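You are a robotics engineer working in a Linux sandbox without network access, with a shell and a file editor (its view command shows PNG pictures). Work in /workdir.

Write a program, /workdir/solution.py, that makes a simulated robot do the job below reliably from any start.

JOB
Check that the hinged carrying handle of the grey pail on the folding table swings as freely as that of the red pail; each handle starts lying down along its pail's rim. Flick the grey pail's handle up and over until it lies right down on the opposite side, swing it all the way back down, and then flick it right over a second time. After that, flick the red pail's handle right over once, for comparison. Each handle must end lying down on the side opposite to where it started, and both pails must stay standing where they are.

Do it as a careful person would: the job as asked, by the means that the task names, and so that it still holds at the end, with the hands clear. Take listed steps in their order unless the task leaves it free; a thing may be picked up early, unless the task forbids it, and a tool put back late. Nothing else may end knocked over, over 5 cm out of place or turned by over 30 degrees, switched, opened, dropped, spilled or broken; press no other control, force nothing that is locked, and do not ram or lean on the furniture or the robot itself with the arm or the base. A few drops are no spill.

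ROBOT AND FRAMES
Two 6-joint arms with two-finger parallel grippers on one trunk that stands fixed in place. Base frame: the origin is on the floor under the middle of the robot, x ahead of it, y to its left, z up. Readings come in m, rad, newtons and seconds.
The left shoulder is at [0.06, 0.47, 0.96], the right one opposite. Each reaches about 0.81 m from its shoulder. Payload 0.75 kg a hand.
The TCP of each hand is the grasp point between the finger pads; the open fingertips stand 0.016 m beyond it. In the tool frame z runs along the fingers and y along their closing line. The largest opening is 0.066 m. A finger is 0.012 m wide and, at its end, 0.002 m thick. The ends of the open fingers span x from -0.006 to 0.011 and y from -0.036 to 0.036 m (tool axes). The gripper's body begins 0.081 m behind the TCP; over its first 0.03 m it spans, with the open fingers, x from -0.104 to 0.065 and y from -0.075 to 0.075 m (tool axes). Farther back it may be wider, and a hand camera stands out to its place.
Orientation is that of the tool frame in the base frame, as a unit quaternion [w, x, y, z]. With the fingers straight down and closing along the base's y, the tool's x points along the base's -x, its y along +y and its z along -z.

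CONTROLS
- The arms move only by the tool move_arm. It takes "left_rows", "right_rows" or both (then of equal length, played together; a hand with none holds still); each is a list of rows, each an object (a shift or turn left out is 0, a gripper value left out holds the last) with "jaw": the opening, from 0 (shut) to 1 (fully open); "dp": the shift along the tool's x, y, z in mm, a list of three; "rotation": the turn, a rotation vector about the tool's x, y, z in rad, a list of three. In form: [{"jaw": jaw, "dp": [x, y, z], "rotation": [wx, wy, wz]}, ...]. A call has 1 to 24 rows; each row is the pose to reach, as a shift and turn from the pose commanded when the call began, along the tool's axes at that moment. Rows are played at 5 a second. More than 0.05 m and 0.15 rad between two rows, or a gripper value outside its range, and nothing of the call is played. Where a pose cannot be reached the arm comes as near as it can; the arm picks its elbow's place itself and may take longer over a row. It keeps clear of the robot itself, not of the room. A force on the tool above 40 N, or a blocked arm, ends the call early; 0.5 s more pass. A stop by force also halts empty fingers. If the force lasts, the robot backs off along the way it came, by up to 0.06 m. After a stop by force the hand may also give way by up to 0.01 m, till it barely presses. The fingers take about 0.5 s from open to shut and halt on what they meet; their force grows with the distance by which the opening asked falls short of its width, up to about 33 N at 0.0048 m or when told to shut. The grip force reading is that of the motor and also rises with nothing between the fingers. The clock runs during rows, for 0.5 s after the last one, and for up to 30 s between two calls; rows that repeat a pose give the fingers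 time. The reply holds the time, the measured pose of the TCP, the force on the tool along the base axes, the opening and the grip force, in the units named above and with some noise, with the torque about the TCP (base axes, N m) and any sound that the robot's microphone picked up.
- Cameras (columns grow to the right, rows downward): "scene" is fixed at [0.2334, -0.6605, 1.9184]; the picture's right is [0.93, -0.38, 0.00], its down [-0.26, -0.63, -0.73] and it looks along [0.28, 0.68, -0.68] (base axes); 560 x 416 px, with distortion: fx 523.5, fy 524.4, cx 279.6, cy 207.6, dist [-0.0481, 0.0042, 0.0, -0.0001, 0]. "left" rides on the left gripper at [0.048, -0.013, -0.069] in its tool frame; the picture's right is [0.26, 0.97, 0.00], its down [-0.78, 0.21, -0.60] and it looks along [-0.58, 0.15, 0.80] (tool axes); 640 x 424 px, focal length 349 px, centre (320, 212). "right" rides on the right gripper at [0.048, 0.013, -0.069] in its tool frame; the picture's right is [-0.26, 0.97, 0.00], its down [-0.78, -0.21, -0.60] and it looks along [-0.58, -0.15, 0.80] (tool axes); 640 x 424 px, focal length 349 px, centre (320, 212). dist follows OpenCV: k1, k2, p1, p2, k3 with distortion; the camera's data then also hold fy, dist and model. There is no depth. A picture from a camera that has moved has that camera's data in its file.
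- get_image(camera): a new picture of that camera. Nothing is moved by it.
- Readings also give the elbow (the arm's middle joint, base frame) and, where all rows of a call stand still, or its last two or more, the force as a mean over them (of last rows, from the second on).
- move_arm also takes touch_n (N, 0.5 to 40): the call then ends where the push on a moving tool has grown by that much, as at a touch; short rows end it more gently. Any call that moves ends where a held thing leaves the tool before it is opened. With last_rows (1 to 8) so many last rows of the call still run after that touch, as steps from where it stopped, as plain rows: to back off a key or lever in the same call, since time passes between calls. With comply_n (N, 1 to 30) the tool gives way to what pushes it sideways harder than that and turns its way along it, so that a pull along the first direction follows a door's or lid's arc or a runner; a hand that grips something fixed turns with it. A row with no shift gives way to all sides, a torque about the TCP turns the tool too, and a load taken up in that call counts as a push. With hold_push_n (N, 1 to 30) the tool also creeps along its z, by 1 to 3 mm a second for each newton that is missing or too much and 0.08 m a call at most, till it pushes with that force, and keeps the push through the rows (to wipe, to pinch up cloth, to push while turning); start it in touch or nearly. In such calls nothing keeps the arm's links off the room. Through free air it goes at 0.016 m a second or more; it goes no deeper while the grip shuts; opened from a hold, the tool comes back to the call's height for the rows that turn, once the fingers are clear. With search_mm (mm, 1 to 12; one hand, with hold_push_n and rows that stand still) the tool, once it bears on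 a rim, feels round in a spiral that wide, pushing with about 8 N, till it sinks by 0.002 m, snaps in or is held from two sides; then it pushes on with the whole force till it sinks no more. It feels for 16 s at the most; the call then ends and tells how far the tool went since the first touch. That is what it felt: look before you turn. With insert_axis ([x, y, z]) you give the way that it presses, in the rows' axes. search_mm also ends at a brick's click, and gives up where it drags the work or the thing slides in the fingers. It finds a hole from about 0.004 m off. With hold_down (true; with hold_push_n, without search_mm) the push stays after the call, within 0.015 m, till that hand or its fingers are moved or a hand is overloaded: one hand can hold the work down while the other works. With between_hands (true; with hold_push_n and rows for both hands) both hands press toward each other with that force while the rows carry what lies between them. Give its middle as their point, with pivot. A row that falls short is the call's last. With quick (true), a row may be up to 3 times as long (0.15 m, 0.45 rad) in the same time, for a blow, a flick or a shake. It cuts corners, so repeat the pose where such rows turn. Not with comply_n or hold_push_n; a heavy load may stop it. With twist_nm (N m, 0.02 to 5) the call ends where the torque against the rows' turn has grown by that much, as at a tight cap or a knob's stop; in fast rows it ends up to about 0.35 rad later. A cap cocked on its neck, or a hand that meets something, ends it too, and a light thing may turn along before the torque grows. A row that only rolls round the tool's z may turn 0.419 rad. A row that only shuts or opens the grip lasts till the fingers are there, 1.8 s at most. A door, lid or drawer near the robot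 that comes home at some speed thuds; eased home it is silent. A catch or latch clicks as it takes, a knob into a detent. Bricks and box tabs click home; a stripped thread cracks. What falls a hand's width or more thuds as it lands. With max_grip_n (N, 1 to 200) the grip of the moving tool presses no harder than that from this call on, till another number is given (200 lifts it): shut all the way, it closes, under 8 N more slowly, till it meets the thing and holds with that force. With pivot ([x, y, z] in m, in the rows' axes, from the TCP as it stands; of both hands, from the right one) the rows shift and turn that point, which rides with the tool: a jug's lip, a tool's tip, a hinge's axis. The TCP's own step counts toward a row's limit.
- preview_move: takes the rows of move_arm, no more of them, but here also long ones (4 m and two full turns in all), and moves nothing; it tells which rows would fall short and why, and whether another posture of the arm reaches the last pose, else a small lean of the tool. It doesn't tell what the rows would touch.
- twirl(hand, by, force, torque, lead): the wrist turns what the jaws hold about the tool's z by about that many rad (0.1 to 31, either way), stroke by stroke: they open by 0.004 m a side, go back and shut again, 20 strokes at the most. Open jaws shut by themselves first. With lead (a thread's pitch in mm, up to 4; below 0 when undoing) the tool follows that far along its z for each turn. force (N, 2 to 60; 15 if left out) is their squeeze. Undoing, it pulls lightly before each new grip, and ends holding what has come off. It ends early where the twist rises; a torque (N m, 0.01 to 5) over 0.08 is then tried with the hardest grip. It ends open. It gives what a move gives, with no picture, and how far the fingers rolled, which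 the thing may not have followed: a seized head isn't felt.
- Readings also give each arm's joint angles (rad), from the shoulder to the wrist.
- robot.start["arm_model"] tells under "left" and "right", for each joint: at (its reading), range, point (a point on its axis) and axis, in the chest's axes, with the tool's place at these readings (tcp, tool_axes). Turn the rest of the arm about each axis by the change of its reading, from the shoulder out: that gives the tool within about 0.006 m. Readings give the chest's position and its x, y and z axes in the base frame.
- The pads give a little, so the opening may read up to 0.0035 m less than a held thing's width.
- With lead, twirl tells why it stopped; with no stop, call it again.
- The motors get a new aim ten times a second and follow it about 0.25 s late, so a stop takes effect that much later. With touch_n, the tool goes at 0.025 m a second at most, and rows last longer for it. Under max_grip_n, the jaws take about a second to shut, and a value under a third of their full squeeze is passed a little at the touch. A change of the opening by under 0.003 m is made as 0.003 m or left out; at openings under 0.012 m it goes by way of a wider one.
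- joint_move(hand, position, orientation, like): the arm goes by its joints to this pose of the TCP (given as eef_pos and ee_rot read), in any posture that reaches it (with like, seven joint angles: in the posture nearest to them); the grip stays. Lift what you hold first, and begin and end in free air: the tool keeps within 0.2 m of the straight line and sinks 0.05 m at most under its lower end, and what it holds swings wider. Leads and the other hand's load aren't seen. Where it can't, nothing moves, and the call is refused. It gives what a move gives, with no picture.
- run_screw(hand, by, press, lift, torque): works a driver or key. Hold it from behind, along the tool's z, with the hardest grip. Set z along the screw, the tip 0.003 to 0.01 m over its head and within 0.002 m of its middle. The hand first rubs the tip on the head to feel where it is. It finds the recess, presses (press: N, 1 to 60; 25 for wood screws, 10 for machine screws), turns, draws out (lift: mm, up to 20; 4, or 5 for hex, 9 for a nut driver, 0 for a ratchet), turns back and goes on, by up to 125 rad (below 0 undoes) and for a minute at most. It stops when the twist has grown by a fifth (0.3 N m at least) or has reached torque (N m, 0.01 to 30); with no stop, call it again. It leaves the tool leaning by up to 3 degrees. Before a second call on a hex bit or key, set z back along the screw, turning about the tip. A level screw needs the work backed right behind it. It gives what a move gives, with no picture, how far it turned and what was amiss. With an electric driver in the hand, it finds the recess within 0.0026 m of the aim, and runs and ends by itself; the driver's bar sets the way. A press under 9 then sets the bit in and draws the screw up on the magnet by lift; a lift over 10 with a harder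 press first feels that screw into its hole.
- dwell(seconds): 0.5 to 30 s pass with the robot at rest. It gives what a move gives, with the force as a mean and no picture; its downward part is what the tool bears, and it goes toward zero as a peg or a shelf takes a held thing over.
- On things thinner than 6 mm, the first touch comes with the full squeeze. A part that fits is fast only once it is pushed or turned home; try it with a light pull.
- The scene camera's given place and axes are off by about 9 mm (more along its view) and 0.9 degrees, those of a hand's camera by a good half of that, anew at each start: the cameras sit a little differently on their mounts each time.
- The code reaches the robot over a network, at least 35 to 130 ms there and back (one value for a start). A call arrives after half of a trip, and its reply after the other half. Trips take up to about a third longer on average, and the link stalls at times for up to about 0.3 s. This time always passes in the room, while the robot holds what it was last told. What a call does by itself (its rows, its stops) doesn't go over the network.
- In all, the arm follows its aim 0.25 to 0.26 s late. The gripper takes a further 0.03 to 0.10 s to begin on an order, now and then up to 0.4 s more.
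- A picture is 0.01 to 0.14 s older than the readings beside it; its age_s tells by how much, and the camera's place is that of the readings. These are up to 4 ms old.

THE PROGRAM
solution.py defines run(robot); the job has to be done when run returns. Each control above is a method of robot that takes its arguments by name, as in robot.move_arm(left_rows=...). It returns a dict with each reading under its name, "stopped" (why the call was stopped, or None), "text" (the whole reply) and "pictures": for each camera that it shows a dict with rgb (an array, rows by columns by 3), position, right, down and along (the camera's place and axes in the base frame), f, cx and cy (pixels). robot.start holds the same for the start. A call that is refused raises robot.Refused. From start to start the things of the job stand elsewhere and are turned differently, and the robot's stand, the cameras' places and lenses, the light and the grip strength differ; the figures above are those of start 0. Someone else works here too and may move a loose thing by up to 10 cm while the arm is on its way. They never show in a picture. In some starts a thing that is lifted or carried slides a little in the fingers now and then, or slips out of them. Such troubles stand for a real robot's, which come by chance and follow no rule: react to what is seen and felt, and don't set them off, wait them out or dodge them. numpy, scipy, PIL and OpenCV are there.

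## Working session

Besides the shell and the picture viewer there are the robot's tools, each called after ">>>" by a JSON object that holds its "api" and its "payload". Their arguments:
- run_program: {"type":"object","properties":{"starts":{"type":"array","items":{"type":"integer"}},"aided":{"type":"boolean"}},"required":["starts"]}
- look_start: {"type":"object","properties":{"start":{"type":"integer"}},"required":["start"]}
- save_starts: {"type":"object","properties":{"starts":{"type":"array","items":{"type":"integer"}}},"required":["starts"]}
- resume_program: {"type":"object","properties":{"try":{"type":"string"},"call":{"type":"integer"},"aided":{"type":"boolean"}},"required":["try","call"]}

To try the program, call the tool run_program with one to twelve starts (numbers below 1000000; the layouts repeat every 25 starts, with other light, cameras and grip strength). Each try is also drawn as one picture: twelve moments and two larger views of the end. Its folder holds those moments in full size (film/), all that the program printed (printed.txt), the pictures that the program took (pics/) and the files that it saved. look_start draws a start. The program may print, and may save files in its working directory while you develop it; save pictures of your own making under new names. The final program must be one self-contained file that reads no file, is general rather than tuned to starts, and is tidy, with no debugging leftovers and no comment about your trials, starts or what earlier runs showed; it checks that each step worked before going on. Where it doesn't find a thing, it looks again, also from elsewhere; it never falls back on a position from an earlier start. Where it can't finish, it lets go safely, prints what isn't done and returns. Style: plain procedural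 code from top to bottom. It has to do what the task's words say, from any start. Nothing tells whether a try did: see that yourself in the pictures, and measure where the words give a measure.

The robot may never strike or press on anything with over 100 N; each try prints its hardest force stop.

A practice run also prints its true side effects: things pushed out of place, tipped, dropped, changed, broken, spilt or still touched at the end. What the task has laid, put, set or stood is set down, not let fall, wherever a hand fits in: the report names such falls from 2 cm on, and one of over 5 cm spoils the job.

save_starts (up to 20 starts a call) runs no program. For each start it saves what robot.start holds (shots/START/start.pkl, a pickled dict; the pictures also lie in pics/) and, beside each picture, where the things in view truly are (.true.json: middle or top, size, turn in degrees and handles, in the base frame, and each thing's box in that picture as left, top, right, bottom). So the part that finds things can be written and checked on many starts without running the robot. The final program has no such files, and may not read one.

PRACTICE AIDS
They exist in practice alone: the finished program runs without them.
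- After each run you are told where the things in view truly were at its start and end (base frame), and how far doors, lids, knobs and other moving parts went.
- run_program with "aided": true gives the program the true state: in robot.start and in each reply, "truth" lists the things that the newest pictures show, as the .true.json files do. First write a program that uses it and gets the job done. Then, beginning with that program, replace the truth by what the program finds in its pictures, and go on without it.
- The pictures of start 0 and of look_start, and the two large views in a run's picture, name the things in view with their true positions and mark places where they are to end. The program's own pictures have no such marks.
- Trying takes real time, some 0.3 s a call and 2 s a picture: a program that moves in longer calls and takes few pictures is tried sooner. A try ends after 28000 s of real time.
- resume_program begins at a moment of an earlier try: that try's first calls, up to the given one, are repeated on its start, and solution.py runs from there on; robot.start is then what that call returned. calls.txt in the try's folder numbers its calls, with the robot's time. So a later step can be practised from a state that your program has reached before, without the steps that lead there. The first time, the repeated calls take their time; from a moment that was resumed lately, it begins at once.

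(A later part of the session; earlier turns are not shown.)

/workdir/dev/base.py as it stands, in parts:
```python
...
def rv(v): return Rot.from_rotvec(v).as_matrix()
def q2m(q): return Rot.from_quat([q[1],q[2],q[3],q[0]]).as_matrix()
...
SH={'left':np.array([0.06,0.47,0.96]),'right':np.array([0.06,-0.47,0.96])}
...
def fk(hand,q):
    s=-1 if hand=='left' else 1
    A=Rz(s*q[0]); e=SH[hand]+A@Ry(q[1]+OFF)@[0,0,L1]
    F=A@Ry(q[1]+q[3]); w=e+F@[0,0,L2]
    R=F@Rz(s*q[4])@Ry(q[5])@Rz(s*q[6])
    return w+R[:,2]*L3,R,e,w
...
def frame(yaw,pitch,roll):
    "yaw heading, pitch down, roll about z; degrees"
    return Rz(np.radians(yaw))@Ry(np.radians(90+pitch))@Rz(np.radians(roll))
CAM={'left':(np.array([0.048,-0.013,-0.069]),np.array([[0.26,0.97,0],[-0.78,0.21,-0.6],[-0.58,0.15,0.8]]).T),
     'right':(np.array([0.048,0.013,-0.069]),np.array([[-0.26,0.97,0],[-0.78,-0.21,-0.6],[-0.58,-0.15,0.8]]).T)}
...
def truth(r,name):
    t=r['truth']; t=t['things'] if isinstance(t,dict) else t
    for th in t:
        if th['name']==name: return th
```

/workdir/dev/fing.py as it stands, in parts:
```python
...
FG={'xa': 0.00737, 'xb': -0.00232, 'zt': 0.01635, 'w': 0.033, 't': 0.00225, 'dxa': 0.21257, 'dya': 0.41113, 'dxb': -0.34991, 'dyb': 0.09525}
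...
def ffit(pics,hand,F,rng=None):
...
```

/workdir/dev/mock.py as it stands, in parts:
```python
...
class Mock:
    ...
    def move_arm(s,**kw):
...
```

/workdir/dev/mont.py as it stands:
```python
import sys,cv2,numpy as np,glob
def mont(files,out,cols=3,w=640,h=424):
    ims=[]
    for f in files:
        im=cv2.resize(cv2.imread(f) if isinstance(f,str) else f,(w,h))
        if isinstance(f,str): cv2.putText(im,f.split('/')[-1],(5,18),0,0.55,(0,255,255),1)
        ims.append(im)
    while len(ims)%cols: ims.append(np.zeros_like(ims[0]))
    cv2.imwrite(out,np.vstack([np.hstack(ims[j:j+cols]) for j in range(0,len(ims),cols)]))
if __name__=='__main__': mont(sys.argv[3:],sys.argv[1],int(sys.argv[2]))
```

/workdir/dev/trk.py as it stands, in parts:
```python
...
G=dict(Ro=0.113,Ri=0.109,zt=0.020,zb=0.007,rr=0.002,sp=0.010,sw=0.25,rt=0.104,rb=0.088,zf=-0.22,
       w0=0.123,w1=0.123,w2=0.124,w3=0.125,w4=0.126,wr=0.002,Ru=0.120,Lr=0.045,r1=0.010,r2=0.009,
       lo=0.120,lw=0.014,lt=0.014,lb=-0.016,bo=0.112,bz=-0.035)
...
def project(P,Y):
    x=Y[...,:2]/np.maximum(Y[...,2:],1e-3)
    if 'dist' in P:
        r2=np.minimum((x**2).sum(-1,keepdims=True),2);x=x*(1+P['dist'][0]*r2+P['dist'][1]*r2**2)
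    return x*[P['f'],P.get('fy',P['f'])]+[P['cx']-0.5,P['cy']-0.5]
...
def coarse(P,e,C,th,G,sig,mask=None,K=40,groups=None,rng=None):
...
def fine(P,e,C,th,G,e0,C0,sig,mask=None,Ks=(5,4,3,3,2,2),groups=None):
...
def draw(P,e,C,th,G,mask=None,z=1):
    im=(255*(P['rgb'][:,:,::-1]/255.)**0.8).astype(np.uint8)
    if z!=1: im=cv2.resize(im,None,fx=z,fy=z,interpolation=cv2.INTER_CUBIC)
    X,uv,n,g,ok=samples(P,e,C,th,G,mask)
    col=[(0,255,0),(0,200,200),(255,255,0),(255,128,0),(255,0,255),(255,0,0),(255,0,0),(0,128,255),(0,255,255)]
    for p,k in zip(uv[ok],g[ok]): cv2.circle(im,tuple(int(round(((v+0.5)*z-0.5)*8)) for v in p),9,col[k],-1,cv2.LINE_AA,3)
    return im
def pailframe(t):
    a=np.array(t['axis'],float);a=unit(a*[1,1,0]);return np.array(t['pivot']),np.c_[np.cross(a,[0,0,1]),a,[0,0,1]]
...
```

View /tmp/m.png

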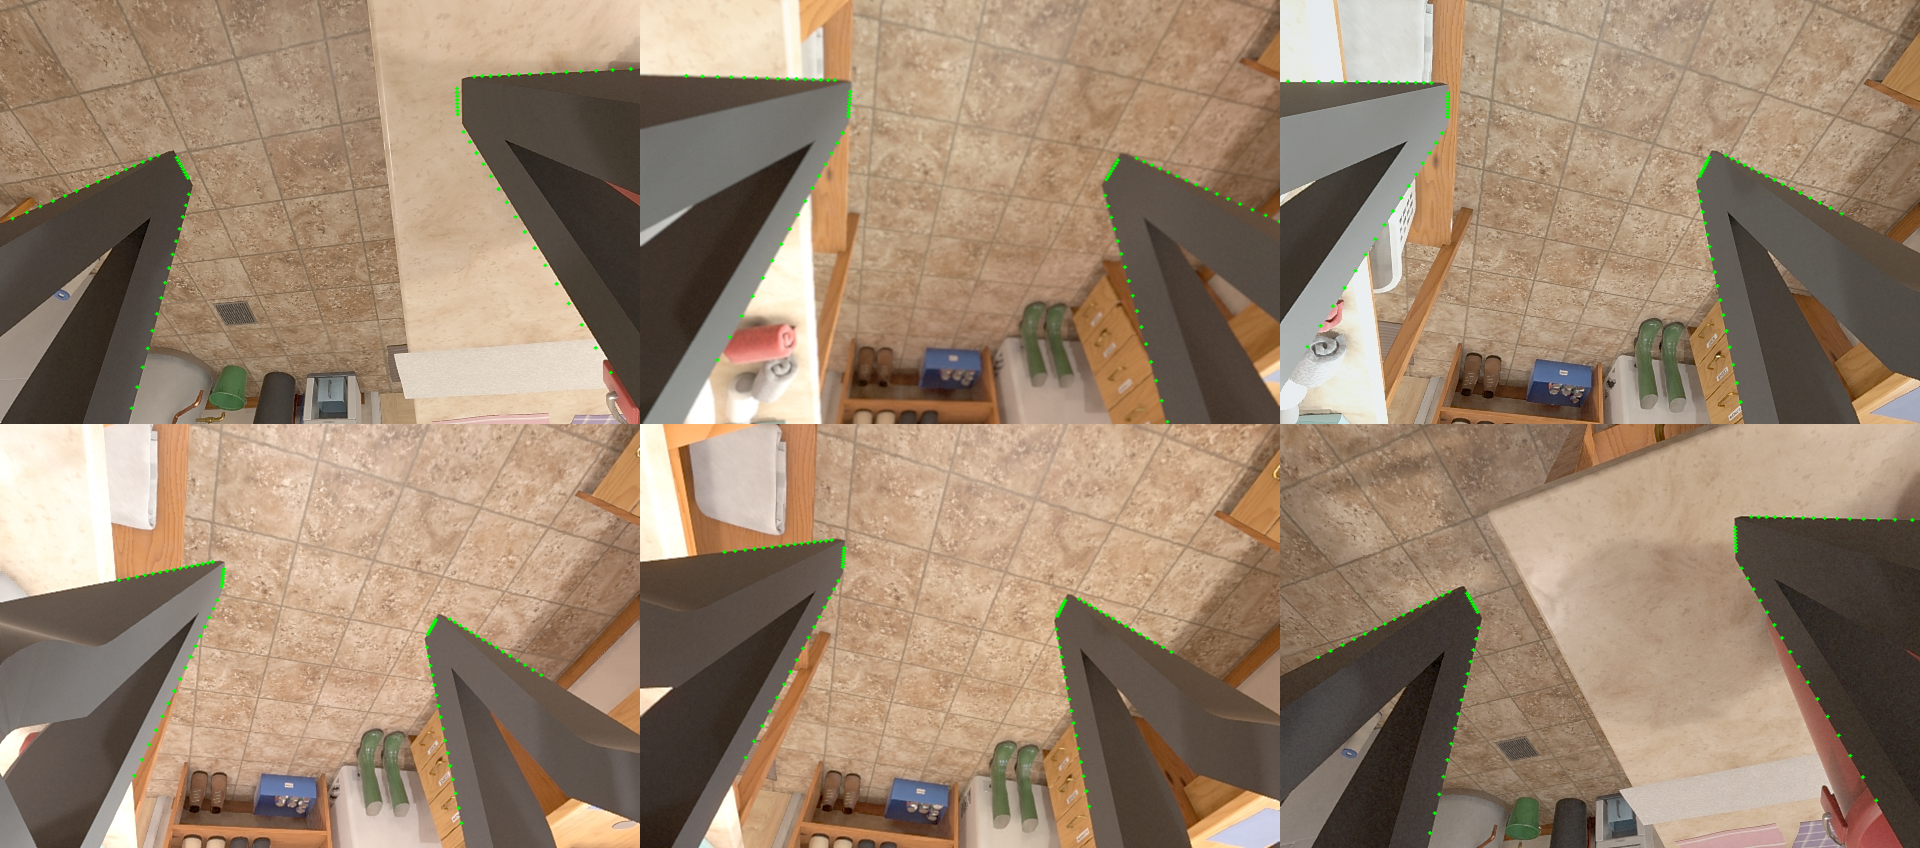

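```bash
cd /workdir/dev; sed -i "s/^FG=.*/FG={'xa': 0.0078, 'xb': -0.002, 'zt': 0.0163, 'w': 0.033, 't': 0.002, 'dxa': 0.211, 'dya': 0.416, 'dxb': -0.35, 'dyb': 0.095}/" fing.py
cat > t5.py <<'E'
from fing import *
from mont import mont
import sys
G.update({'Ro':0.118,'Ri':0.1146,'zt':0.02,'zb':0.006,'rr':0.0033,'sp':0.0087,'sw':0.3447,'rt':0.1125,'rb':0.088,'zf':-0.22,'wr':0.0018,'Ru':0.1253,'Lr':0.0428,'r1':0.0103,'r2':0.0091,'lo':0.1233,'lw':0.014,'lt':0.014,'lb':-0.0155,'bo':0.1175,'bz':-0.035})
for i in range(5): G['w%d'%i]=0.1263
def fmask(P,e,C,F=FG):
    m=np.zeros(P['rgb'].shape[:2],np.uint8)
    for s in (1,-1):
        A=np.array([F['xa'],s*F['w'],F['zt']]);B=np.array([F['xb'],s*F['w'],F['zt']]);A2=A+[0,s*F['t'],0]
        X=np.array([A2+0.075*np.array([F['dxa'],s*F['dya'],-1]),A2,A,B,B+0.12*np.array([F['dxb'],s*F['dyb'],-1])])
        cv2.fillPoly(m,[project(P,(X-e)@C).astype(np.int32)],1)
    return cv2.dilate(m,np.ones((7,7)))>0
if __name__=='__main__':
    log=pickle.load(open('../runs/011_start0/log.pkl','rb'))
    pics=[r['pictures']['left'] for r in log]
    em,Cm,_,_,sc=ffit(pics[:6],'left',FG);print(em,sc);mask=fmask(pics[0],em,Cm)
    ims=[];corr=None
    for r,P in list(zip(log,pics))[:13]:
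        t=truth(r,'well pail handle');c,Fr=pailframe(t);th=np.radians(90-t['now'])
        p,R=r['L'];e0=Fr.T@(p+R@em-c);C0=Fr.T@R@Cm
        sig=np.r_[[0.004]*3,[0.02]*3]
        e,C=coarse(P,e0,C0,th,G,sig,mask);e,C,cov,s=fine(P,e,C,th,G,e0,C0,sig,mask)
        Rt=C@Cm.T;pt=e-Rt@em
        out=[]
        for x in (0.0078,-0.002):
            X=pt+Rt@[x,0.033,0.0163];H=rv([0,th,0])@X
            out.append('r%.1f z%.1f | rh%.1f n%.1f al%.0f'%(np.hypot(*X[:2])*1e3,X[2]*1e3,np.hypot(*H[:2])*1e3,H[2]*1e3,np.degrees(np.arctan2(H[0],H[1]))))
        print(r['tag'],'th%.1f'%np.degrees(th),'s%.2f'%s,out,((e-e0)*1e3).round(1),np.degrees(Rot.from_matrix(C@C0.T).as_rotvec()).round(1),(rv([0,th,0])@Rt[:,1]).round(2))
        ims.append(draw(P,e,C,th,G,mask))
    mont([ims[i] for i in (0,1,3,4,6,11)],'/tmp/m.png',3)
E
python t5.py
```

```text
[ 0.0509632  -0.01160849 -0.0754485 ] 0.7184569239616394
pre th-3.0 s0.57 ['r157.1 z-22.7 | rh157.7 n-18.1 al34', 'r160.6 z-22.9 | rh161.3 n-17.8 al38'] [-4.4  0.1 -1.7] [0.8 0.8 0.5] [ 0.03  0.02 -1.  ]
in th-3.0 s0.48 ['r111.4 z-20.3 | rh112.0 n-16.2 al43', 'r116.3 z-20.4 | rh117.0 n-15.9 al48'] [-1.9  0.2 -2. ] [ 0.8  1.1 -0.2] [ 0.04  0.   -1.  ]
th0 th-3.0 s0.56 ['r116.1 z-15.4 | rh116.6 n-11.3 al43', 'r121.0 z-15.7 | rh121.5 n-11.0 al47'] [-0.5  0.1 -2. ] [ 0.6  1.1 -0.4] [ 0.03  0.02 -1.  ]
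th8 th1.9 s0.54 ['r116.9 z-1.2 | rh116.8 n-3.8 al43', 'r121.5 z-0.0 | rh121.4 n-3.0 al47'] [-0.5  2.3 -1.8] [ 0.5  0.9 -0.6] [ 0.09  0.01 -1.  ]
th16 th7.8 s0.54 ['r115.3 z6.5 | rh115.4 n-4.1 al42', 'r119.8 z8.9 | rh120.1 n-2.9 al46'] [-2.9  3.4 -5. ] [-0.5  1.4  0.7] [ 0.12 -0.01 -0.99]
th24 th9.0 s0.21 ['r114.2 z16.7 | rh115.4 n4.1 al45', 'r118.5 z20.2 | rh120.1 n6.2 al49'] [-1.7 -0.7 -0.5] [0.2 2.  0.3] [ 0.22 -0.   -0.97]
th32 th22.6 s0.58 ['r114.1 z28.7 | rh117.5 n-4.8 al47', 'r117.8 z33.5 | rh122.4 n-3.3 al51'] [-0.3  1.7 -1.7] [ 0.2  0.8 -0. ] [ 0.15 -0.02 -0.99]
th20 th15.4 s0.57 ['r118.5 z20.5 | rh120.2 n-3.9 al49', 'r123.3 z23.6 | rh125.5 n-3.2 al53'] [-0.7  0.8 -2.2] [ 0.3  0.7 -0.1] [ 0.06 -0.02 -1.  ]
th10 th6.2 s0.53 ['r119.4 z6.3 | rh119.5 n-3.7 al51', 'r124.7 z7.8 | rh124.9 n-3.2 al55'] [-1.5  0.8 -2.8] [ 0.5  0.9 -0.3] [ 0.05 -0.01 -1.  ]
th32 th20.7 s0.58 ['r117.7 z28.8 | rh121.1 n-4.7 al51', 'r121.7 z33.6 | rh126.2 n-2.9 al55'] [-0.4  1.9 -1.5] [ 0.2  0.7 -0.1] [ 0.18 -0.03 -0.98]
th45 th32.9 s0.60 ['r111.7 z46.5 | rh120.9 n-4.8 al50', 'r114.3 z53.1 | rh126.0 n-2.7 al54'] [-1.9  2.2 -1.3] [-0.2  0.6  0.4] [ 0.2  -0.08 -0.98]
th60 th45.0 s0.61 ['r104.5 z63.4 | rh122.2 n-4.4 al50', 'r105.3 z71.6 | rh127.3 n-1.7 al54'] [-4.7  2.2  0.4] [-1.   0.9  0.1] [ 0.25 -0.11 -0.96]
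th75 th51.9 s0.57 ['r95.6 z69.7 | rh118.0 n-8.7 al54', 'r94.7 z78.9 | rh123.2 n-4.3 al57'] [-4.1 -0.3 -4.1] [-1.4  0.6 -1.1] [ 0.37 -0.26 -0.89]
```

View /tmp/m.png

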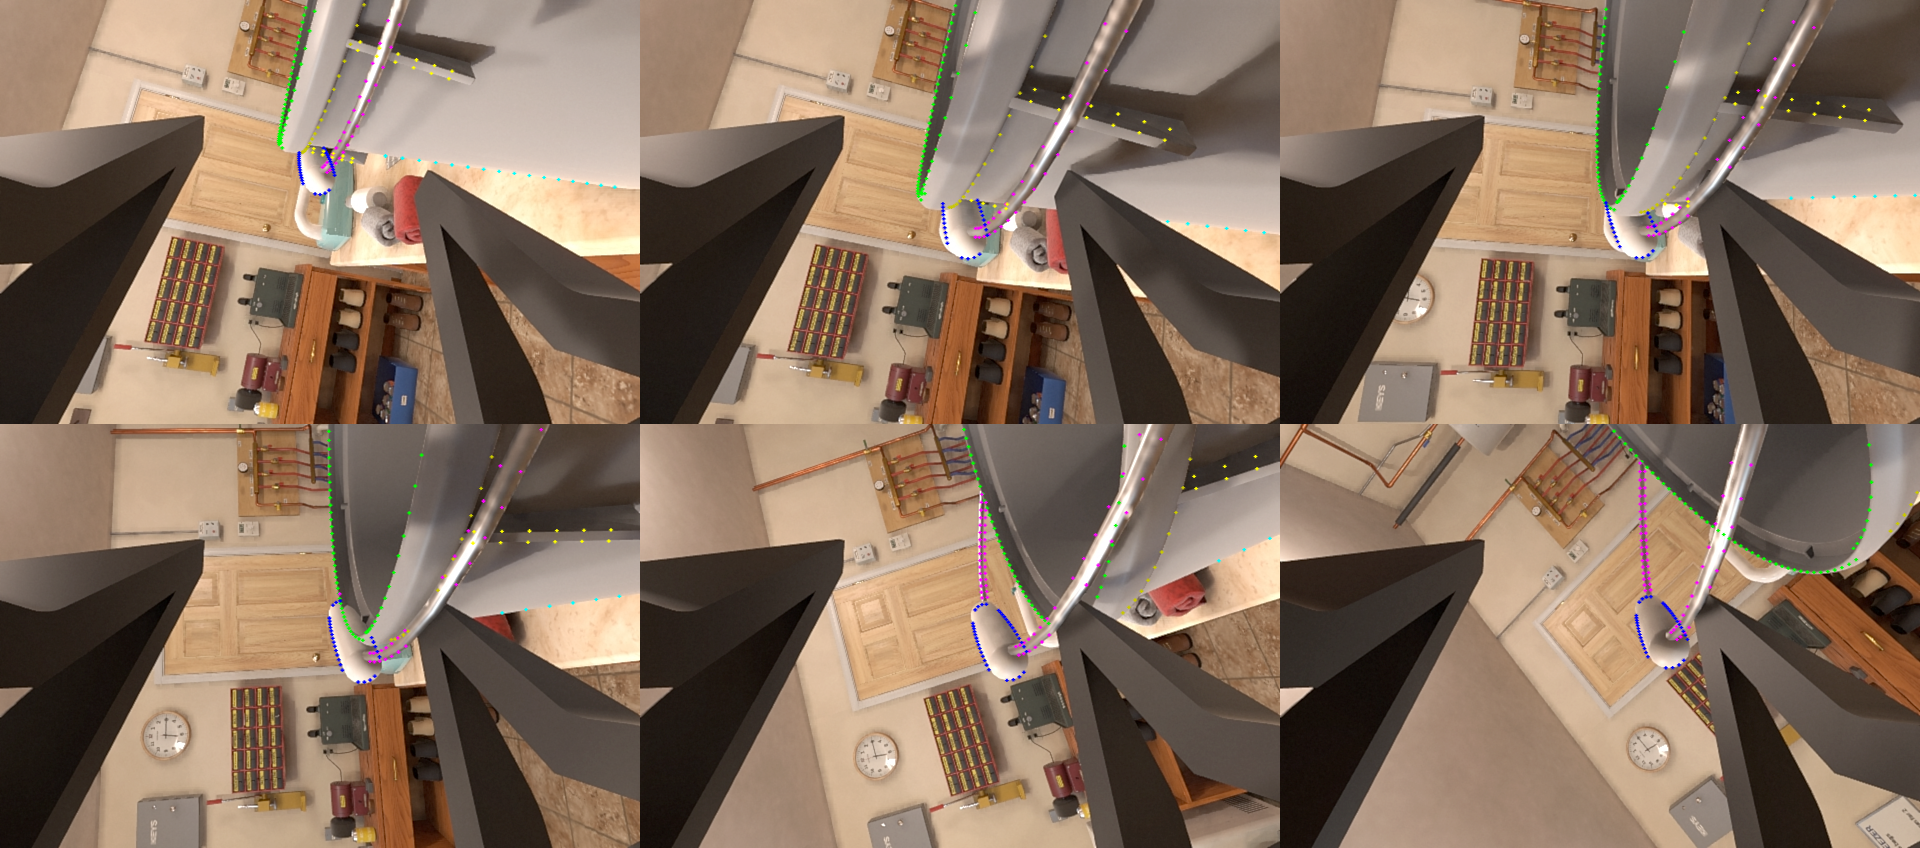

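```bash
cd /workdir; cat runs/010_start0/printed.txt | cut -c1-110 | head -58; python - <<'E'
import pickle,glob,numpy as np
A=[]
for f in sorted(glob.glob('shots/*/start.pkl')):
    s=pickle.load(open(f,'rb'));A.append(np.r_[s['chest position'],s['left_eef_pos'],s['right_eef_pos'],s['left_joint angles'],s['right_joint angles'],s['left_width']])
A=np.array(A);np.set_printoptions(linewidth=200,suppress=True,precision=4);print(A.mean(0));print(A.std(0))
print(s['arm_model']['left'])
E
```

```text
 0.00 [  3  -8   0  -5 -10   1   0] [-2.2 -2.   2.8] 8.8
 0.01 [  2   2   0   5 -11  -6   8] [-0.5 -0.6 -5.2] 9.8
 0.02 [ 0 12  0 15 -9 -5  4] [  0.8   0.4 -11.2] 10.8
 0.03 [  3  22   0  18  -9 -10  -1] [  3.3   0.9 -16. ] 11.7
 0.04 [ 4 27  0 15 -5 -6  2] [  4.1   0.1 -16. ] 12.7
 0.06 [ 2 22  0 18 -4 -7  1] [  4.    1.5 -14.6] 13.9
 0.08 [ 4 25  0 15 -6 -9  3] [  5.7   1.6 -15.7] 14.9
 0.10 [ 1 29  0 11 -7 -7  1] [  6.9   3.5 -15.2] 15.8
 0.10 [ 1 29  0 11 -7 -7  1] [  6.9   3.5 -15.1] 16.8
 0.10 [ 1 29  0 11 -7 -7  1] [  6.9   3.5 -15.1] 17.8
 0.09 [-5 19  0  1 -2  3  3] [ 3.4  4.  -7.2] 18.8
 0.08 [-5  9  0 -7 -3 -2 -2] [ 2.2  2.7 -1.2] 19.8
 0.07 [ -4  -1   0 -10   0   4   0] [-1.1  1.4  4. ] 20.8
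 0.06 [ -7   0   0 -10   0   4  -1] [-0.8  2.4  4.1] 21.8
 0.05 [-5 -3  0 -9 -2  0  1] [-0.6  2.2  3.8] 22.8
 0.04 [ -6  -5   0 -11  -5   5   0] [-1.4  1.3  4.5] 23.8
 0.02 [-9 -4  0 -8 -4  4  1] [-0.9  3.5  3.4] 24.7
 0.00 [-4 -1  0 -7  2  4 -3] [-0.7  2.1  3.3] 25.7
-0.02 [-5 -9  0 -4 -6  3  3] [-2.2  1.6  4.3] 26.7
-0.04 [-4 -6  0 -5 -1  3 -1] [-1.   1.   3.6] 27.7
-0.04 [-2 -6  0 -5 -1  3 -1] [-1.   1.   3.6] 28.7
-0.03 [ 4  4  0  5 -3 -7  3] [ 0.1 -1.2 -4.4] 29.6
-0.02 [  9  14   0  13  -7 -10   8] [  0.5  -2.7 -11.4] 30.6
-0.01 [  7  21   0  14  -5 -10   2] [  1.6  -1.5 -14.5] 31.6
 0.00 [ 6 24  0 12 -8 -8  4] [  2.4  -0.8 -14.6] 32.6
 0.02 [ 7 21  0 20 -6 -7 -1] [  1.9  -1.2 -15.7] 33.6
 0.04 [  1  22   0  21 -10  -1  -2] [  2.    1.  -16.4] 34.6
dwell [ -1  22   0  19 -10  -1  -2]
 0.00 [-8 22  0 -2  9  2 -8] [ 2.9 -3.5 -6.3] 51.9
 0.01 [-9 23  0  6  6 -8 -4] [ 3.3 -5.8 -8. ] 52.9
 0.02 [-2 19  0  4  5 -6 -8] [ 1.7 -5.9 -6.2] 53.9
 0.03 [ 2 17  0  7 -2 -4 -3] [ 1.4 -5.4 -6.2] 54.9
 0.04 [ 7 22  0  3 -1  5 -3] [ 1.4 -5.7 -6.4] 55.9
 0.06 [13 15  0  4 -7 13  1] [ 0.2 -4.5 -5.4] 56.8
 0.08 [12 13  0  4 -6  7 -2] [ 0.2 -4.4 -4.5] 57.8
 0.10 [20 19  0  0 -9 17  3] [ 0.  -5.6 -4.5] 58.8
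 0.10 [20 19  0  0 -9 17  3] [ 0.  -5.5 -4.4] 59.8
 0.10 [20 19  0  0 -9 17  3] [ 0.  -5.5 -4.4] 60.8
 0.09 [ 21   7   0  -6 -11  24   8] [-1.6 -1.3 -0.4] 61.8
 0.08 [17 -3  0 -6 -8 27  4] [-3.1  2.8  1.3] 62.8
 0.07 [ 14 -11   0  -4  -7  24   8] [-3.8  4.9  2. ] 63.8
 0.06 [10 -6  0 -9  2 17 -1] [-3.   3.2  3.1] 64.8
 0.05 [ 8 -2  0 -5 -6 15  5] [-1.8  2.3  1.7] 65.8
 0.04 [ 7 -5  0 -9  2 14 -2] [-2.3  2.8  2.7] 66.8
 0.02 [ 3 -2  0 -7  1  6  3] [-1.3  1.3  2.2] 67.8
 0.00 [ -3  10   0 -13   4   9  -1] [0.7 0.  1.8] 68.7
-0.02 [  0   0   0 -10   5  10   3] [-0.4  2.   2.4] 69.7
-0.04 [ -5   4   0 -16   9   7 -12] [0.5 1.3 3.4] 70.7
-0.04 [ -5   4   0 -16   9   7 -12] [0.5 1.3 3.4] 71.7
-0.03 [ 3 14  0 -6 -1  2 -2] [ 0.3 -3.9 -1.5] 72.7
-0.02 [ 5 24  0  0  3  4 -2] [ 1.  -6.5 -7.2] 73.6
-0.01 [ 3 24  0  2  2  3 -6] [ 1.3 -5.9 -6.8] 74.6
 0.00 [11 25  0  5 -6  5  2] [ 1.1 -7.  -7.5] 75.6
 0.02 [ 19  19   0   9 -11   8   8] [-0.4 -7.2 -7.3] 76.6
 0.04 [12 23  0  5 -5  4  0] [ 1.  -7.6 -6.8] 77.6
dwell [12 23  0  5 -3  4  0]
[ 0.     -0.      0.96    0.3002  0.47    1.1576  0.3002 -0.4701  1.1575  0.0005 -0.3364  0.      1.5872 -0.0008  1.9     0.      0.     -0.337   0.      1.5875 -0.0006  1.8999 -0.0004  0.066 ]
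[0.0001 0.0001 0.0001 0.0002 0.0004 0.0004 0.0002 0.0003 0.0003 0.002  0.0014 0.     0.0006 0.0016 0.001  0.0025 0.0013 0.0008 0.     0.0005 0.0019 0.001  0.0025 0.0001]
{'at': [-0.00087, -0.33545, 0.0, 1.58773, -0.00035, 1.89927, -0.00419], 'range': [[-3.05433, 3.05433], [-1.81514, 1.22173], [0.0, 0.0], [0.03491, 3.10669], [-3.05433, 3.05433], [-1.8326, 2.19911], [-3.05433, 3.05433]], 'point': [[0.06, 0.47, -0.0481], [0.06, 0.47, 0.0], [0.06, 0.47, 0.0], [0.0175, 0.47, 0.3029], [0.2074, 0.4701, 0.3655], [0.3024, 0.4702, 0.3968], [0.3013, 0.4702, 0.2921]], 'axis': [[0.0, 0.0, -1.0], [-0.0009, 1.0, 0.0], [0.0, 0.0, 0.0], [-0.0009, 1.0, 0.0], [-0.9497, -0.0008, -0.3131], [-0.001, 1.0, 0.0004], [0.01, -0.0004, 1.0]], 'slides': [False, False, False, False, False, False, False], 'tcp': [0.3005, 0.4703, 0.1971], 'tool_axes': [[-1.0, 0.0025, 0.0092], [0.0025, 1.0, 0.0003], [-0.0092, 0.0004, -1.0]]}
```

```bash
cd /workdir/dev; python - <<'E'
from base import *
import glob
np.set_printoptions(linewidth=200,suppress=True,precision=3)
for h in SH:
    A=[]
    for f in sorted(glob.glob('../shots/*/start.pkl')):
        s=pickle.load(open(f,'rb'));P=s['pictures'][h];R=q2m(s[h+'_ee_rot']);C=np.c_[P['right'],P['down'],P['along']];p=np.array(s[h+'_eef_pos'])
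        A.append(np.r_[p*1e3,Rot.from_matrix(R@frame(0,90,0).T).as_rotvec()*1e3,np.array(P['position'])*1e3,Rot.from_matrix(C@(frame(0,90,0)@Rot.from_matrix(CAM[h][1]).as_matrix()).T).as_rotvec()*1e3,R.T@(P['position']-p)*1e3,Rot.from_matrix(R.T@C@Rot.from_matrix(CAM[h][1]).as_matrix().T).as_rotvec()*1e3])
    A=np.array(A);print(np.median(A,0));print(1.48*np.median(np.abs(A-np.median(A,0)),0))
print(s['left_ee_rot'],s['left_eef_pos'],{k:v for k,v in P.items() if k!='rgb'})
log=pickle.load(open('../runs/011_start0/log.pkl','rb'))
for r in log[:8]:
    p,R=r['L'];P=r['pictures']['left'];C=np.c_[P['right'],P['down'],P['along']]
    p2,R2=fk('left',r['Lq'])[:2]
    print(R.T@(P['position']-p)*1e3,Rot.from_matrix(R.T@C@Rot.from_matrix(CAM['left'][1]).as_matrix().T).as_rotvec()*1e3,(p2-p)*1e3,Rot.from_matrix(R2@R.T).as_rotvec()*1e3)
E
```

```text
[ 300.2    470.    1157.7      2.       8.       0.     253.3    456.9   1227.3      2.536    9.484   -1.069   47.442  -13.14   -69.345   -1.436    2.613    2.232]
[0.296 0.444 0.296 0.    2.96  2.96  0.296 0.592 0.296 1.069 1.672 1.571 0.149 0.188 0.147 1.215 1.204 1.333]
[ 300.1   -470.2   1157.5     -2.       8.      -2.     253.5   -457.4   1226.3     -2.853    9.902    0.932   47.225   12.637  -68.45     2.144    2.27    -2.056]
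[0.296 0.296 0.296 0.    0.    2.96  0.296 0.296 0.296 2.413 2.049 3.468 0.184 0.168 0.15  1.047 1.345 1.136]
[-0.004, 0.001, 1.0, 0.0] [0.3006, 0.4702, 1.1571] {'position': array([ 0.253, -0.458,  1.227]), 'right': array([0.255, 0.967, 0.001]), 'down': array([ 0.781, -0.206,  0.59 ]), 'along': array([ 0.571, -0.15 , -0.807]), 'f': 349.4, 'cx': 320.0, 'cy': 212.0, 'age_s': 0.084}
[ 47.268 -13.112 -69.351] [-2.217  3.117  2.951] [ 0.416 -0.646  0.198] [ 2.475 -2.642 -1.619]
[ 47.546 -13.26  -69.337] [-3.304  2.234  0.816] [ 0.272 -0.457  0.21 ] [-0.648  0.453 -0.319]
[ 47.42  -13.541 -69.204] [-2.829  2.312  1.311] [ 0.509 -0.45   0.316] [ 0.711 -0.467  0.74 ]
[ 47.538 -13.398 -69.41 ] [-0.292  3.285  1.142] [ 0.361 -0.342  0.029] [-0.207 -0.409 -0.087]
[ 47.594 -13.24  -69.241] [-2.636  1.378  1.933] [ 0.247 -0.534 -0.04 ] [ 2.987 -0.989  0.585]
[ 47.206 -13.071 -69.377] [-4.745  1.027 -0.563] [ 0.441 -0.329  0.05 ] [ 1.331  0.719 -0.082]
[ 47.629 -12.837 -69.324] [-2.106  2.665  1.51 ] [ 0.911  0.24  -0.008] [-1.957  1.346  2.661]
[ 47.538 -13.38  -69.231] [-2.523  2.156  2.634] [ 0.704 -0.259 -0.058] [ 2.818 -0.899  0.992]
```

```bash
mkdir -p /workdir/dev/src; cd /workdir/dev/src; cat > a_head.py <<'E'
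"""Swing the carrying handles of the grey and the red pail over with one fingertip.

A hand camera finds a pail by fitting a model of its edges. One finger of the open hand slips
under the wire of the handle, lifts it past the lip and leads it over the top, from where the
handle falls onto the other side. Every swing is checked in a new picture.
"""
import itertools

import cv2
import numpy as np
from scipy.ndimage import gaussian_filter1d, maximum_filter1d
from scipy.spatial.transform import Rotation

X, Y, Z = np.eye(3)


def turn(vector):
    vector = np.asarray(vector, float)
    return Rotation.from_rotvec(vector.reshape(-1, 3)).as_matrix().reshape(vector.shape[:-1] + (3, 3))


def about(axis, angle):
    return turn(np.multiply.outer(angle, axis))


def rotvec(matrix):
    return Rotation.from_matrix(matrix).as_rotvec()


def unit(vector):
    return vector / np.linalg.norm(vector, axis=-1, keepdims=True)

E
cat > b_arm.py <<'E'

# ---------------------------------------------------------------- the arms
# Joints: base turn, upper arm from the vertical, elbow bend, forearm roll, wrist bend, hand roll.

UPPER_ARM, FOREARM, HAND = 0.3059, 0.3, 0.2
JOINT_LOW = np.array([-2.2, -1.5, 0.25, -2.95, 0.3, -2.95])
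JOINT_HIGH = np.array([2.2, 1.38, 2.75, 2.95, 2.12, 2.95])
FRICTION = np.array([5, 14, 12, 4, 5, 2]) * 1e-3
SAG = np.array([0, 10, 4, 0, 0, 0]) * 1e-3


def arm_pose(arm, q):
    """Place and axes of the TCP, and the places of the elbow and the wrist."""
    upper = about(Z, q[..., 0]) @ about(Y, q[..., 1])
    fore = upper @ about(Y, q[..., 2])
    axes = fore @ about(Z, q[..., 3]) @ about(Y, q[..., 4]) @ about(Z, q[..., 5])
    elbow = arm['shoulder'] + UPPER_ARM * upper[..., 2]
    wrist = elbow + FOREARM * fore[..., 2]
    return wrist + HAND * axes[..., 2], axes, elbow, wrist


def arm_joints(arm, place, axes):
    """Joint angles for a pose of the TCP; the elbow is straight where it is out of reach."""
    w = place - HAND * axes[..., 2] - arm['shoulder']
    bend = np.arccos(np.clip(((w ** 2).sum(-1) - UPPER_ARM ** 2 - FOREARM ** 2) / (2 * UPPER_ARM * FOREARM), -1, 1))
    base = np.arctan2(w[..., 1], w[..., 0])
    upper = (np.arctan2(np.hypot(w[..., 0], w[..., 1]), w[..., 2])
             - np.arctan2(FOREARM * np.sin(bend), UPPER_ARM + FOREARM * np.cos(bend)))
    m = np.swapaxes(about(Z, base) @ about(Y, upper + bend), -1, -2) @ axes
    return np.stack([base, upper, bend, np.arctan2(m[..., 1, 2], m[..., 0, 2]),
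                     np.arccos(np.clip(m[..., 2, 2], -1, 1)), np.arctan2(m[..., 2, 1], -m[..., 2, 0])], -1)


def joint_room(q):
    return np.minimum(q - JOINT_LOW, JOINT_HIGH - q).min(-1)


def read_pose(reply, hand):
    w, x, y, z = reply[hand + '_ee_rot']
    return np.array(reply[hand + '_eef_pos'], float), Rotation.from_quat([x, y, z, w]).as_matrix()


def new_arm(robot, hand):
    side = 1 if hand == 'left' else -1
    arm = {'hand': hand, 'side': side,
           'shoulder': np.array(robot.start['chest position']) + [0.06, 0.47 * side, 0]}
    arm['q'] = arm['home'] = arm['aim'] = arm_joints(arm, *read_pose(robot.start, hand))
    arm['way'] = np.zeros(6)
    arm['drive'] = np.c_[SAG, FRICTION]
    arm['drive_cov'] = np.array([np.diag([0.005, 0.3 * f]) ** 2 for f in FRICTION])
    return arm


def play(robot, arm, aims):
    """Send joint aims as rows of tool poses. Returns False if the arm was stopped."""
    rows, last = [], arm['aim']
    for aim in aims:
        change = np.abs(aim - last)
        count = max(1, int(np.ceil(max(change.sum() / 0.14, change @ [0.8, 0.8, 0.5, 0.2, 0.2, 0] / 0.048))))
        rows += list(np.linspace(last, aim, count + 1)[1:])
        last = aim
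    for first in range(0, len(rows), 24):
        part = np.array(rows[first:first + 24])
        place0, axes0 = arm_pose(arm, arm['aim'])[:2]
        places, axes = arm_pose(arm, part)[:2]
        reply = robot.move_arm(**{arm['hand'] + '_rows': [
            {'jaw': 1.0, 'dp': (1000 * (p - place0) @ axes0).tolist(), 'rotation': rotvec(axes0.T @ a).tolist()}
            for p, a in zip(places, axes)]})
        arm['aim'] = part[-1]
        arm['q'] = arm_joints(arm, *read_pose(reply, arm['hand']))
        LOG.append(dict(kind='move', hand=arm['hand'], aim=arm['aim'], q=arm['q'], way=arm['way'], rows=part, reply={k: v for k, v in reply.items() if k != 'pictures'}))  #DEV
        if reply['stopped'] or np.abs(arm['q'] - arm['aim']).max() > 0.12:
            print('STOP', reply['stopped'], (arm['q'] - arm['aim']).round(3), reply['text'][-500:])  #DEV
            arm['aim'] = arm['q'] - arm['drive'][:, 0]
            return False
    return True


def follow(robot, arm, path):
    """Lead the joints along a path, with each aim set ahead by what friction and sag hold back."""
    aims, last = [], arm['q']
    sag, friction = arm['drive'].T
    for q in path:
        way = np.where(np.abs(q - last) > 0.001, np.sign(q - last), arm['way'])
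        if not aims and (way != arm['way']).any():
            aims.append(last - sag + way * friction)
        aims.append(q - sag + way * friction)
        last = np.where(np.abs(q - last) > 0.001, q, last)
        arm['way'] = way
    travel = np.abs(path[-1] - arm['q']).max()
    if not play(robot, arm, aims + aims[-1:]):
        return False
    for j in range(6):
        h = np.array([1, -arm['way'][j]])
        cov = arm['drive_cov'][j] + np.diag([0.001 + 0.02 * min(travel, 0.5), 0.0003]) ** 2
        gain = cov @ h / (h @ cov @ h + 0.0015 ** 2)
        arm['drive'][j] += gain * np.clip(arm['q'][j] - path[-1][j], -0.03, 0.03)
        arm['drive_cov'][j] = cov - np.outer(gain, h @ cov)
    LOG[-1].update(want=path[-1], drive=arm['drive'].copy(), err=arm_pose(arm, arm['q'])[0] - arm_pose(arm, path[-1])[0])  #DEV
    return True

E
cat > d_plan.py <<'E'

# ---------------------------------------------------------------- planning
# A pail has its middle on the hinge axis; its axes are x away from the spout, y along the hinge, z up.

WIRE_RADIUS, WIRE_TOUCH = 0.126, 0.003
CORNER_RADIUS = 0.121
FINGER_CORNERS, FINGER_FACE, FINGER_END = (-0.002, 0.0078), 0.033, 0.0163
PAST_TOP = np.radians(112)
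HAND_POINTS = np.array([(x, s * y, z) for s in (1, -1) for x, y, z in (
    (-0.022, 0.04, -0.04), (0.02, 0.04, -0.04), (-0.022, 0.058, -0.04), (0.02, 0.058, -0.04),
    (-0.04, 0.075, -0.081), (0.03, 0.075, -0.081), (0.065, 0.045, -0.075), (0.065, 0.0, -0.075),
    (-0.104, 0.03, -0.081), (-0.104, 0.03, -0.13), (-0.07, 0.03, -0.081), (0.04, 0.075, -0.13),
    (-0.04, 0.075, -0.13), (0.03, 0.03, -0.2), (-0.03, 0.03, -0.2))])
TIP_POINTS = np.array([(0.003, s * 0.035, FINGER_END) for s in (1, -1)])


def clearance(arm, q, pails, tips=True):
    """Least distance of the hand and forearm from the pails, the table and the robot's stand."""
    place, axes, elbow, wrist = arm_pose(arm, q)
    hand = np.r_[HAND_POINTS, TIP_POINTS] if tips else HAND_POINTS
    points = np.concatenate([place[..., None, :] + hand @ np.swapaxes(axes, -1, -2),
                             np.stack([elbow, (elbow + wrist) / 2, wrist], -2)], -2)
    thick = np.r_[np.zeros(len(hand)), 0.04, 0.04, 0.04]
    gap = np.minimum(points[..., 2] - 0.93, np.hypot(np.maximum(points[..., 0], 0), points[..., 1]) - 0.14)
    for pail in pails:
        d = points - pail['middle']
        out = np.hypot(d[..., 0], d[..., 1])
        if pail.get('swinging'):
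            gap = np.minimum(gap, np.hypot(out, np.maximum(d[..., 2], 0)) - 0.135)
        else:
            gap = np.minimum(gap, np.maximum(out - 0.135, d[..., 2] - 0.025))
    return (gap - thick).min(-1)


def swing_pose(pail, way, angle, back=0.0):
    """Pose of the TCP with the handle raised by angle, drawn back along the fingers by back.

    A way holds: the hinge end, the finger, how far round from the hinge the finger takes the wire,
    and, at the start and at the end, the angle at which it crosses the wire and its hook-like tilt.
    """
    end, finger, around, cross0, cross1, hook0, hook1 = np.moveaxis(np.asarray(way), -1, 0)[..., None, None]
    angle = np.asarray(angle)[..., None]
    part = np.clip(angle / PAST_TOP, 0, 1)
    cross, hook = cross0 + part * (cross1 - cross0), hook0 + part * (hook1 - hook0)
    lying, hinge, up = pail['side'] * pail['axes'][:, 0], end * pail['axes'][:, 1], pail['axes'][:, 2]
    bow, ahead = np.cos(angle) * lying + np.sin(angle) * up, np.cos(angle) * up - np.sin(angle) * lying
    outward, along = np.sin(around) * bow + np.cos(around) * hinge, np.cos(around) * bow - np.sin(around) * hinge
    face, inward = np.cos(hook) * ahead + np.sin(hook) * outward, np.sin(hook) * ahead - np.cos(hook) * outward
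    z = np.cos(cross) * along + np.sin(cross) * inward
    x = np.cross(finger * face, z)
    depth = (WIRE_RADIUS - WIRE_TOUCH * np.sin(hook) - CORNER_RADIUS) / np.cos(hook)
    depth = depth + np.interp(angle, np.radians([35, 80]), [0, 0.010])
    corner = pail['middle'] + WIRE_RADIUS * outward - WIRE_TOUCH * face + depth * inward
    deepest = np.where((x * inward).sum(-1, keepdims=True) > 0, FINGER_CORNERS[1], FINGER_CORNERS[0])
    place = corner - deepest * x + FINGER_FACE * face - (FINGER_END + np.asarray(back)[..., None]) * z
    return place, np.stack([x, finger * face, z], -1)


def start_angle(way):
    """Angle on the arc at which the fingertip is safely under the lying wire."""
    return np.radians(-3) - 0.009 / (WIRE_RADIUS * np.sin(way[..., 2]))


def plan_swing(arm, pail, others):
    """The best way for this arm to swing the handle over, with its cost; None if there is none."""
    ways = np.array(list(itertools.product(
        (1, -1), (1, -1), *map(np.radians, ((22, 27, 32, 38, 45), (25, 32, 42, 55, 70), (30, 45, 60, 80),
                                            (8, 18), (-22, -10, 3, 18))))))
    angles = np.radians([0, 0, 0, 20, 40, 60, 80, 97, 112, 112]) + np.outer(start_angle(ways), np.arange(10) < 3)
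    backs = np.array([0.09, 0.04, 0, 0, 0, 0, 0, 0, 0, 0.05])
    q = arm_joints(arm, *swing_pose(pail, ways, angles, backs))
    good = (joint_room(q).min(1) > 0) & (np.abs(np.diff(q, axis=1)).max((1, 2)) < 0.9)
    ways, q = ways[good], q[good]
    if not len(ways):
        return None
    gap = clearance(arm, q, [dict(pail, swinging=True)] + others, tips=False).min(1)
    around, cross0, cross1, hook0, hook1 = np.degrees(ways[:, 2:].T)
    cost = (((45 - around) / 12) ** 2 + (np.maximum(50 - cross0, 0) / 17) ** 2 + ((60 - cross1) / 40) ** 2
            + ((18 - hook0) / 15) ** 2 + ((18 - hook1) / 20) ** 2
            + (np.maximum(0.3 - joint_room(q).min(1), 0) / 0.15) ** 2
            + (np.maximum(0.03 - gap, 0) / 0.015) ** 2 + 0.3 * np.abs(np.diff(q, axis=1)).sum((1, 2)))
    cost[gap < 0.005] = np.inf
    best = cost.argmin()
    plan_swing.info = q[best], gap[best]  #DEV
    return (cost[best], ways[best]) if np.isfinite(cost[best]) else None

E
cat > ../tplan.py <<'E'
import sys,json,pickle,time
LOG=[]
for f in 'a_head b_arm d_plan'.split(): exec(open('src/%s.py'%f).read())
class Rb: pass
np.set_printoptions(linewidth=200,suppress=True,precision=2)
def tp(t):
    a=unit(np.array(t['axis'],float)*[1,1,0]);return dict(middle=np.array(t['pivot']),axes=np.c_[np.cross(a,Z),a,Z],side=1)
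if __name__=='__main__':
  for n in range(15):
    r=Rb();r.start=pickle.load(open(f'../shots/{n}/start.pkl','rb'));T={}
    for cam in ('scene','left','right'):
      for k in (n,n+25,n+50):
        for t in json.load(open(f'../shots/{k}/pics/000_{cam}.true.json'))['things']: T[t['name']]=t
    g,rd=tp(T['well pail handle']),tp(T['flush pail handle'])
    for nm,hand,p,o,side in (('g+','left',g,rd,1),('g-','left',g,rd,-1),('r+','right',rd,g,1)):
        arm=new_arm(r,hand);t0=time.time();pl=plan_swing(arm,dict(p,side=side),[o])
        if pl is None: print(n,nm,None);continue
        q,gap=plan_swing.info
        print(n,nm,'%.1f'%pl[0],pl[1][:2],np.degrees(pl[1][2:]),'gap %.3f'%gap,'bend %.2f'%q[:,2].min(),'q4 %.1f..%.1f q5 %.1f..%.1f q6 %.1f>%.1f'%(q[:,3].min(),q[:,3].max(),q[:,4].min(),q[:,4].max(),q[2,5],q[-1,5]),'%.1fs'%(time.time()-t0))
E
cd ..; python tplan.py
```

```text
0 g+ 2.7 [ 1. -1.] [45. 70. 80. 18. 18.] gap 0.024 bend 1.17 q4 -2.5..0.3 q5 0.7..1.5 q6 0.8>-0.2 0.0s
0 g- 2.5 [ 1. -1.] [45. 55. 80.  8. 18.] gap 0.022 bend 1.29 q4 0.2..2.2 q5 0.8..1.2 q6 2.6>2.6 0.0s
0 r+ 3.9 [-1.  1.] [38. 42. 60.  8.  3.] gap 0.017 bend 0.60 q4 1.4..1.7 q5 1.6..1.9 q6 0.2>-2.1 0.0s
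1 g+ 2.2 [ 1. -1.] [45. 55. 60. 18. 18.] gap 0.018 bend 0.71 q4 -1.9..-1.3 q5 1.5..1.8 q6 -0.0>1.7 0.1s
1 g- 3.1 [ 1. -1.] [38. 55. 60. 18. 18.] gap 0.016 bend 1.27 q4 -2.0..-1.4 q5 1.1..1.8 q6 1.1>-1.7 0.0s
1 r+ 4.6 [-1.  1.] [32. 42. 60.  8.  3.] gap 0.018 bend 0.50 q4 1.5..1.7 q5 1.4..1.8 q6 0.2>-2.0 0.0s
2 g+ None
2 g- None
2 r+ 4.8 [ 1. -1.] [32. 42. 60. 18. 18.] gap 0.009 bend 1.22 q4 -1.9..-1.4 q5 1.3..1.9 q6 0.1>2.0 0.0s
3 g+ 3.1 [ 1. -1.] [38. 42. 60.  8. 18.] gap 0.017 bend 0.77 q4 -1.7..-1.4 q5 1.3..1.8 q6 -0.0>1.8 0.0s
3 g- 3.1 [ 1. -1.] [38. 55. 60. 18. 18.] gap 0.016 bend 0.88 q4 -1.9..-1.3 q5 1.2..1.8 q6 1.0>-1.8 0.0s
3 r+ 10.8 [-1.  1.] [ 27.  32.  45.   8. -10.] gap 0.012 bend 0.34 q4 1.5..1.9 q5 1.4..2.0 q6 0.4>-1.9 0.0s
4 g+ 4.3 [1. 1.] [38. 55. 60.  8.  3.] gap 0.021 bend 1.66 q4 1.6..2.6 q5 0.5..1.0 q6 -1.4>1.7 0.0s
4 g- 2.2 [1. 1.] [45. 55. 60. 18. 18.] gap 0.018 bend 1.48 q4 1.2..2.1 q5 0.8..1.5 q6 -0.4>-1.5 0.1s
4 r+ 2.2 [-1.  1.] [45. 70. 80. 18. 18.] gap 0.024 bend 1.29 q4 0.0..2.3 q5 0.8..1.6 q6 -0.6>-0.2 0.0s
5 g+ 6.5 [ 1. -1.] [ 32.  42.  60.   8. -10.] gap 0.018 bend 0.45 q4 -1.7..-1.5 q5 1.6..1.9 q6 -0.3>2.2 0.0s
5 g- 5.5 [ 1. -1.] [38. 70. 45.  8. 18.] gap 0.007 bend 0.53 q4 -1.7..-1.6 q5 1.6..1.9 q6 0.7>-1.8 0.0s
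5 r+ 2.4 [-1.  1.] [38. 55. 60. 18. 18.] gap 0.018 bend 0.85 q4 1.4..1.9 q5 1.5..1.7 q6 -0.0>-1.9 0.1s
6 g+ 9.6 [ 1. -1.] [ 27.  32.  45.   8. -10.] gap 0.012 bend 0.49 q4 -1.9..-1.5 q5 1.3..1.9 q6 -0.3>2.0 0.0s
6 g- None
6 r+ 2.4 [-1.  1.] [38. 55. 60. 18. 18.] gap 0.018 bend 0.69 q4 1.3..1.8 q5 1.6..1.8 q6 0.1>-1.9 0.0s
7 g+ 2.1 [ 1. -1.] [45. 70. 80. 18. 18.] gap 0.024 bend 0.84 q4 -1.9..-0.7 q5 1.1..1.8 q6 0.2>1.2 0.1s
7 g- 3.5 [ 1. -1.] [38. 55. 60. 18. 18.] gap 0.016 bend 1.59 q4 -2.4..-1.4 q5 0.6..1.5 q6 1.3>-1.7 0.0s
7 r+ 4.2 [ 1. -1.] [45. 42. 45. 18. 18.] gap 0.007 bend 0.82 q4 -1.8..-1.5 q5 1.4..1.7 q6 -0.1>1.9 0.1s
8 g+ 3.1 [ 1. -1.] [38. 42. 60.  8. 18.] gap 0.017 bend 0.76 q4 -1.7..-1.4 q5 1.3..1.8 q6 -0.0>1.8 0.0s
8 g- 3.1 [ 1. -1.] [45. 55. 60. 18. 18.] gap 0.016 bend 0.61 q4 -1.9..-1.2 q5 1.1..1.8 q6 1.0>-2.0 0.0s
8 r+ 4.5 [-1.  1.] [32. 42. 60.  8.  3.] gap 0.018 bend 0.59 q4 1.5..1.7 q5 1.4..1.8 q6 0.2>-2.0 0.0s
9 g+ 4.5 [ 1. -1.] [32. 42. 60.  8.  3.] gap 0.018 bend 0.55 q4 -1.7..-1.5 q5 1.4..1.8 q6 -0.2>2.0 0.0s
9 g- 4.0 [ 1. -1.] [32. 70. 60.  8. 18.] gap 0.017 bend 0.60 q4 -1.7..-1.4 q5 1.4..1.8 q6 0.7>-1.9 0.0s
9 r+ 3.7 [-1.  1.] [38. 42. 60.  8.  3.] gap 0.017 bend 0.65 q4 1.4..1.7 q5 1.5..1.8 q6 0.1>-2.1 0.0s
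10 g+ 5.5 [-1.  1.] [38. 32. 60. 18. 18.] gap 0.006 bend 1.44 q4 1.4..2.0 q5 1.1..1.6 q6 -0.2>-1.9 0.1s
10 g- 3.2 [-1.  1.] [38. 55. 60. 18. 18.] gap 0.016 bend 1.44 q4 1.4..2.0 q5 1.0..1.8 q6 -1.1>1.7 0.0s
10 r+ 5.2 [-1.  1.] [38. 42. 60.  8.  3.] gap 0.017 bend 0.65 q4 1.4..1.7 q5 1.7..2.0 q6 0.1>-2.1 0.0s
11 g+ 12.8 [-1.  1.] [ 22.  25.  80.   8. -10.] gap 0.007 bend 1.57 q4 1.6..2.2 q5 0.6..1.4 q6 -0.3>-2.3 0.1s
11 g- 4.9 [-1.  1.] [38. 70. 80. 18. 18.] gap 0.012 bend 0.72 q4 1.0..2.2 q5 0.8..1.7 q6 -1.2>2.2 0.0s
11 r+ 2.1 [-1.  1.] [45. 55. 60. 18. 18.] gap 0.018 bend 1.24 q4 1.3..1.8 q5 1.5..1.8 q6 -0.2>-1.8 0.1s
12 g+ 3.1 [ 1. -1.] [45. 42. 60.  8. 18.] gap 0.017 bend 0.73 q4 -1.7..-1.2 q5 1.6..1.9 q6 -0.1>1.8 0.0s
12 g- 3.1 [ 1. -1.] [45. 55. 60.  8. 18.] gap 0.017 bend 0.87 q4 -1.7..-1.2 q5 1.3..1.8 q6 0.8>-1.9 0.0s
12 r+ 11.7 [-1.  1.] [ 27.  42.  80.   8. -10.] gap 0.018 bend 0.26 q4 1.3..1.8 q5 1.8..2.1 q6 0.2>-2.2 0.0s
13 g+ 2.5 [ 1. -1.] [38. 55. 60. 18. 18.] gap 0.018 bend 0.69 q4 -1.8..-1.3 q5 1.6..1.8 q6 -0.1>1.9 0.0s
13 g- 3.0 [ 1. -1.] [45. 55. 60. 18. 18.] gap 0.016 bend 0.86 q4 -1.9..-1.2 q5 1.2..1.8 q6 1.1>-1.9 0.0s
13 r+ None
14 g+ 7.1 [-1.  1.] [38. 25. 60.  8. 18.] gap 0.005 bend 1.16 q4 1.3..1.9 q5 1.0..1.8 q6 -0.1>-1.9 0.0s
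14 g- 3.0 [-1.  1.] [45. 55. 60. 18. 18.] gap 0.016 bend 0.92 q4 1.2..1.9 q5 1.1..1.8 q6 -1.1>1.9 0.0s
14 r+ 5.9 [-1.  1.] [32. 42. 60.  8.  3.] gap 0.018 bend 0.65 q4 1.5..1.7 q5 1.6..2.0 q6 0.2>-2.0 0.0s
```

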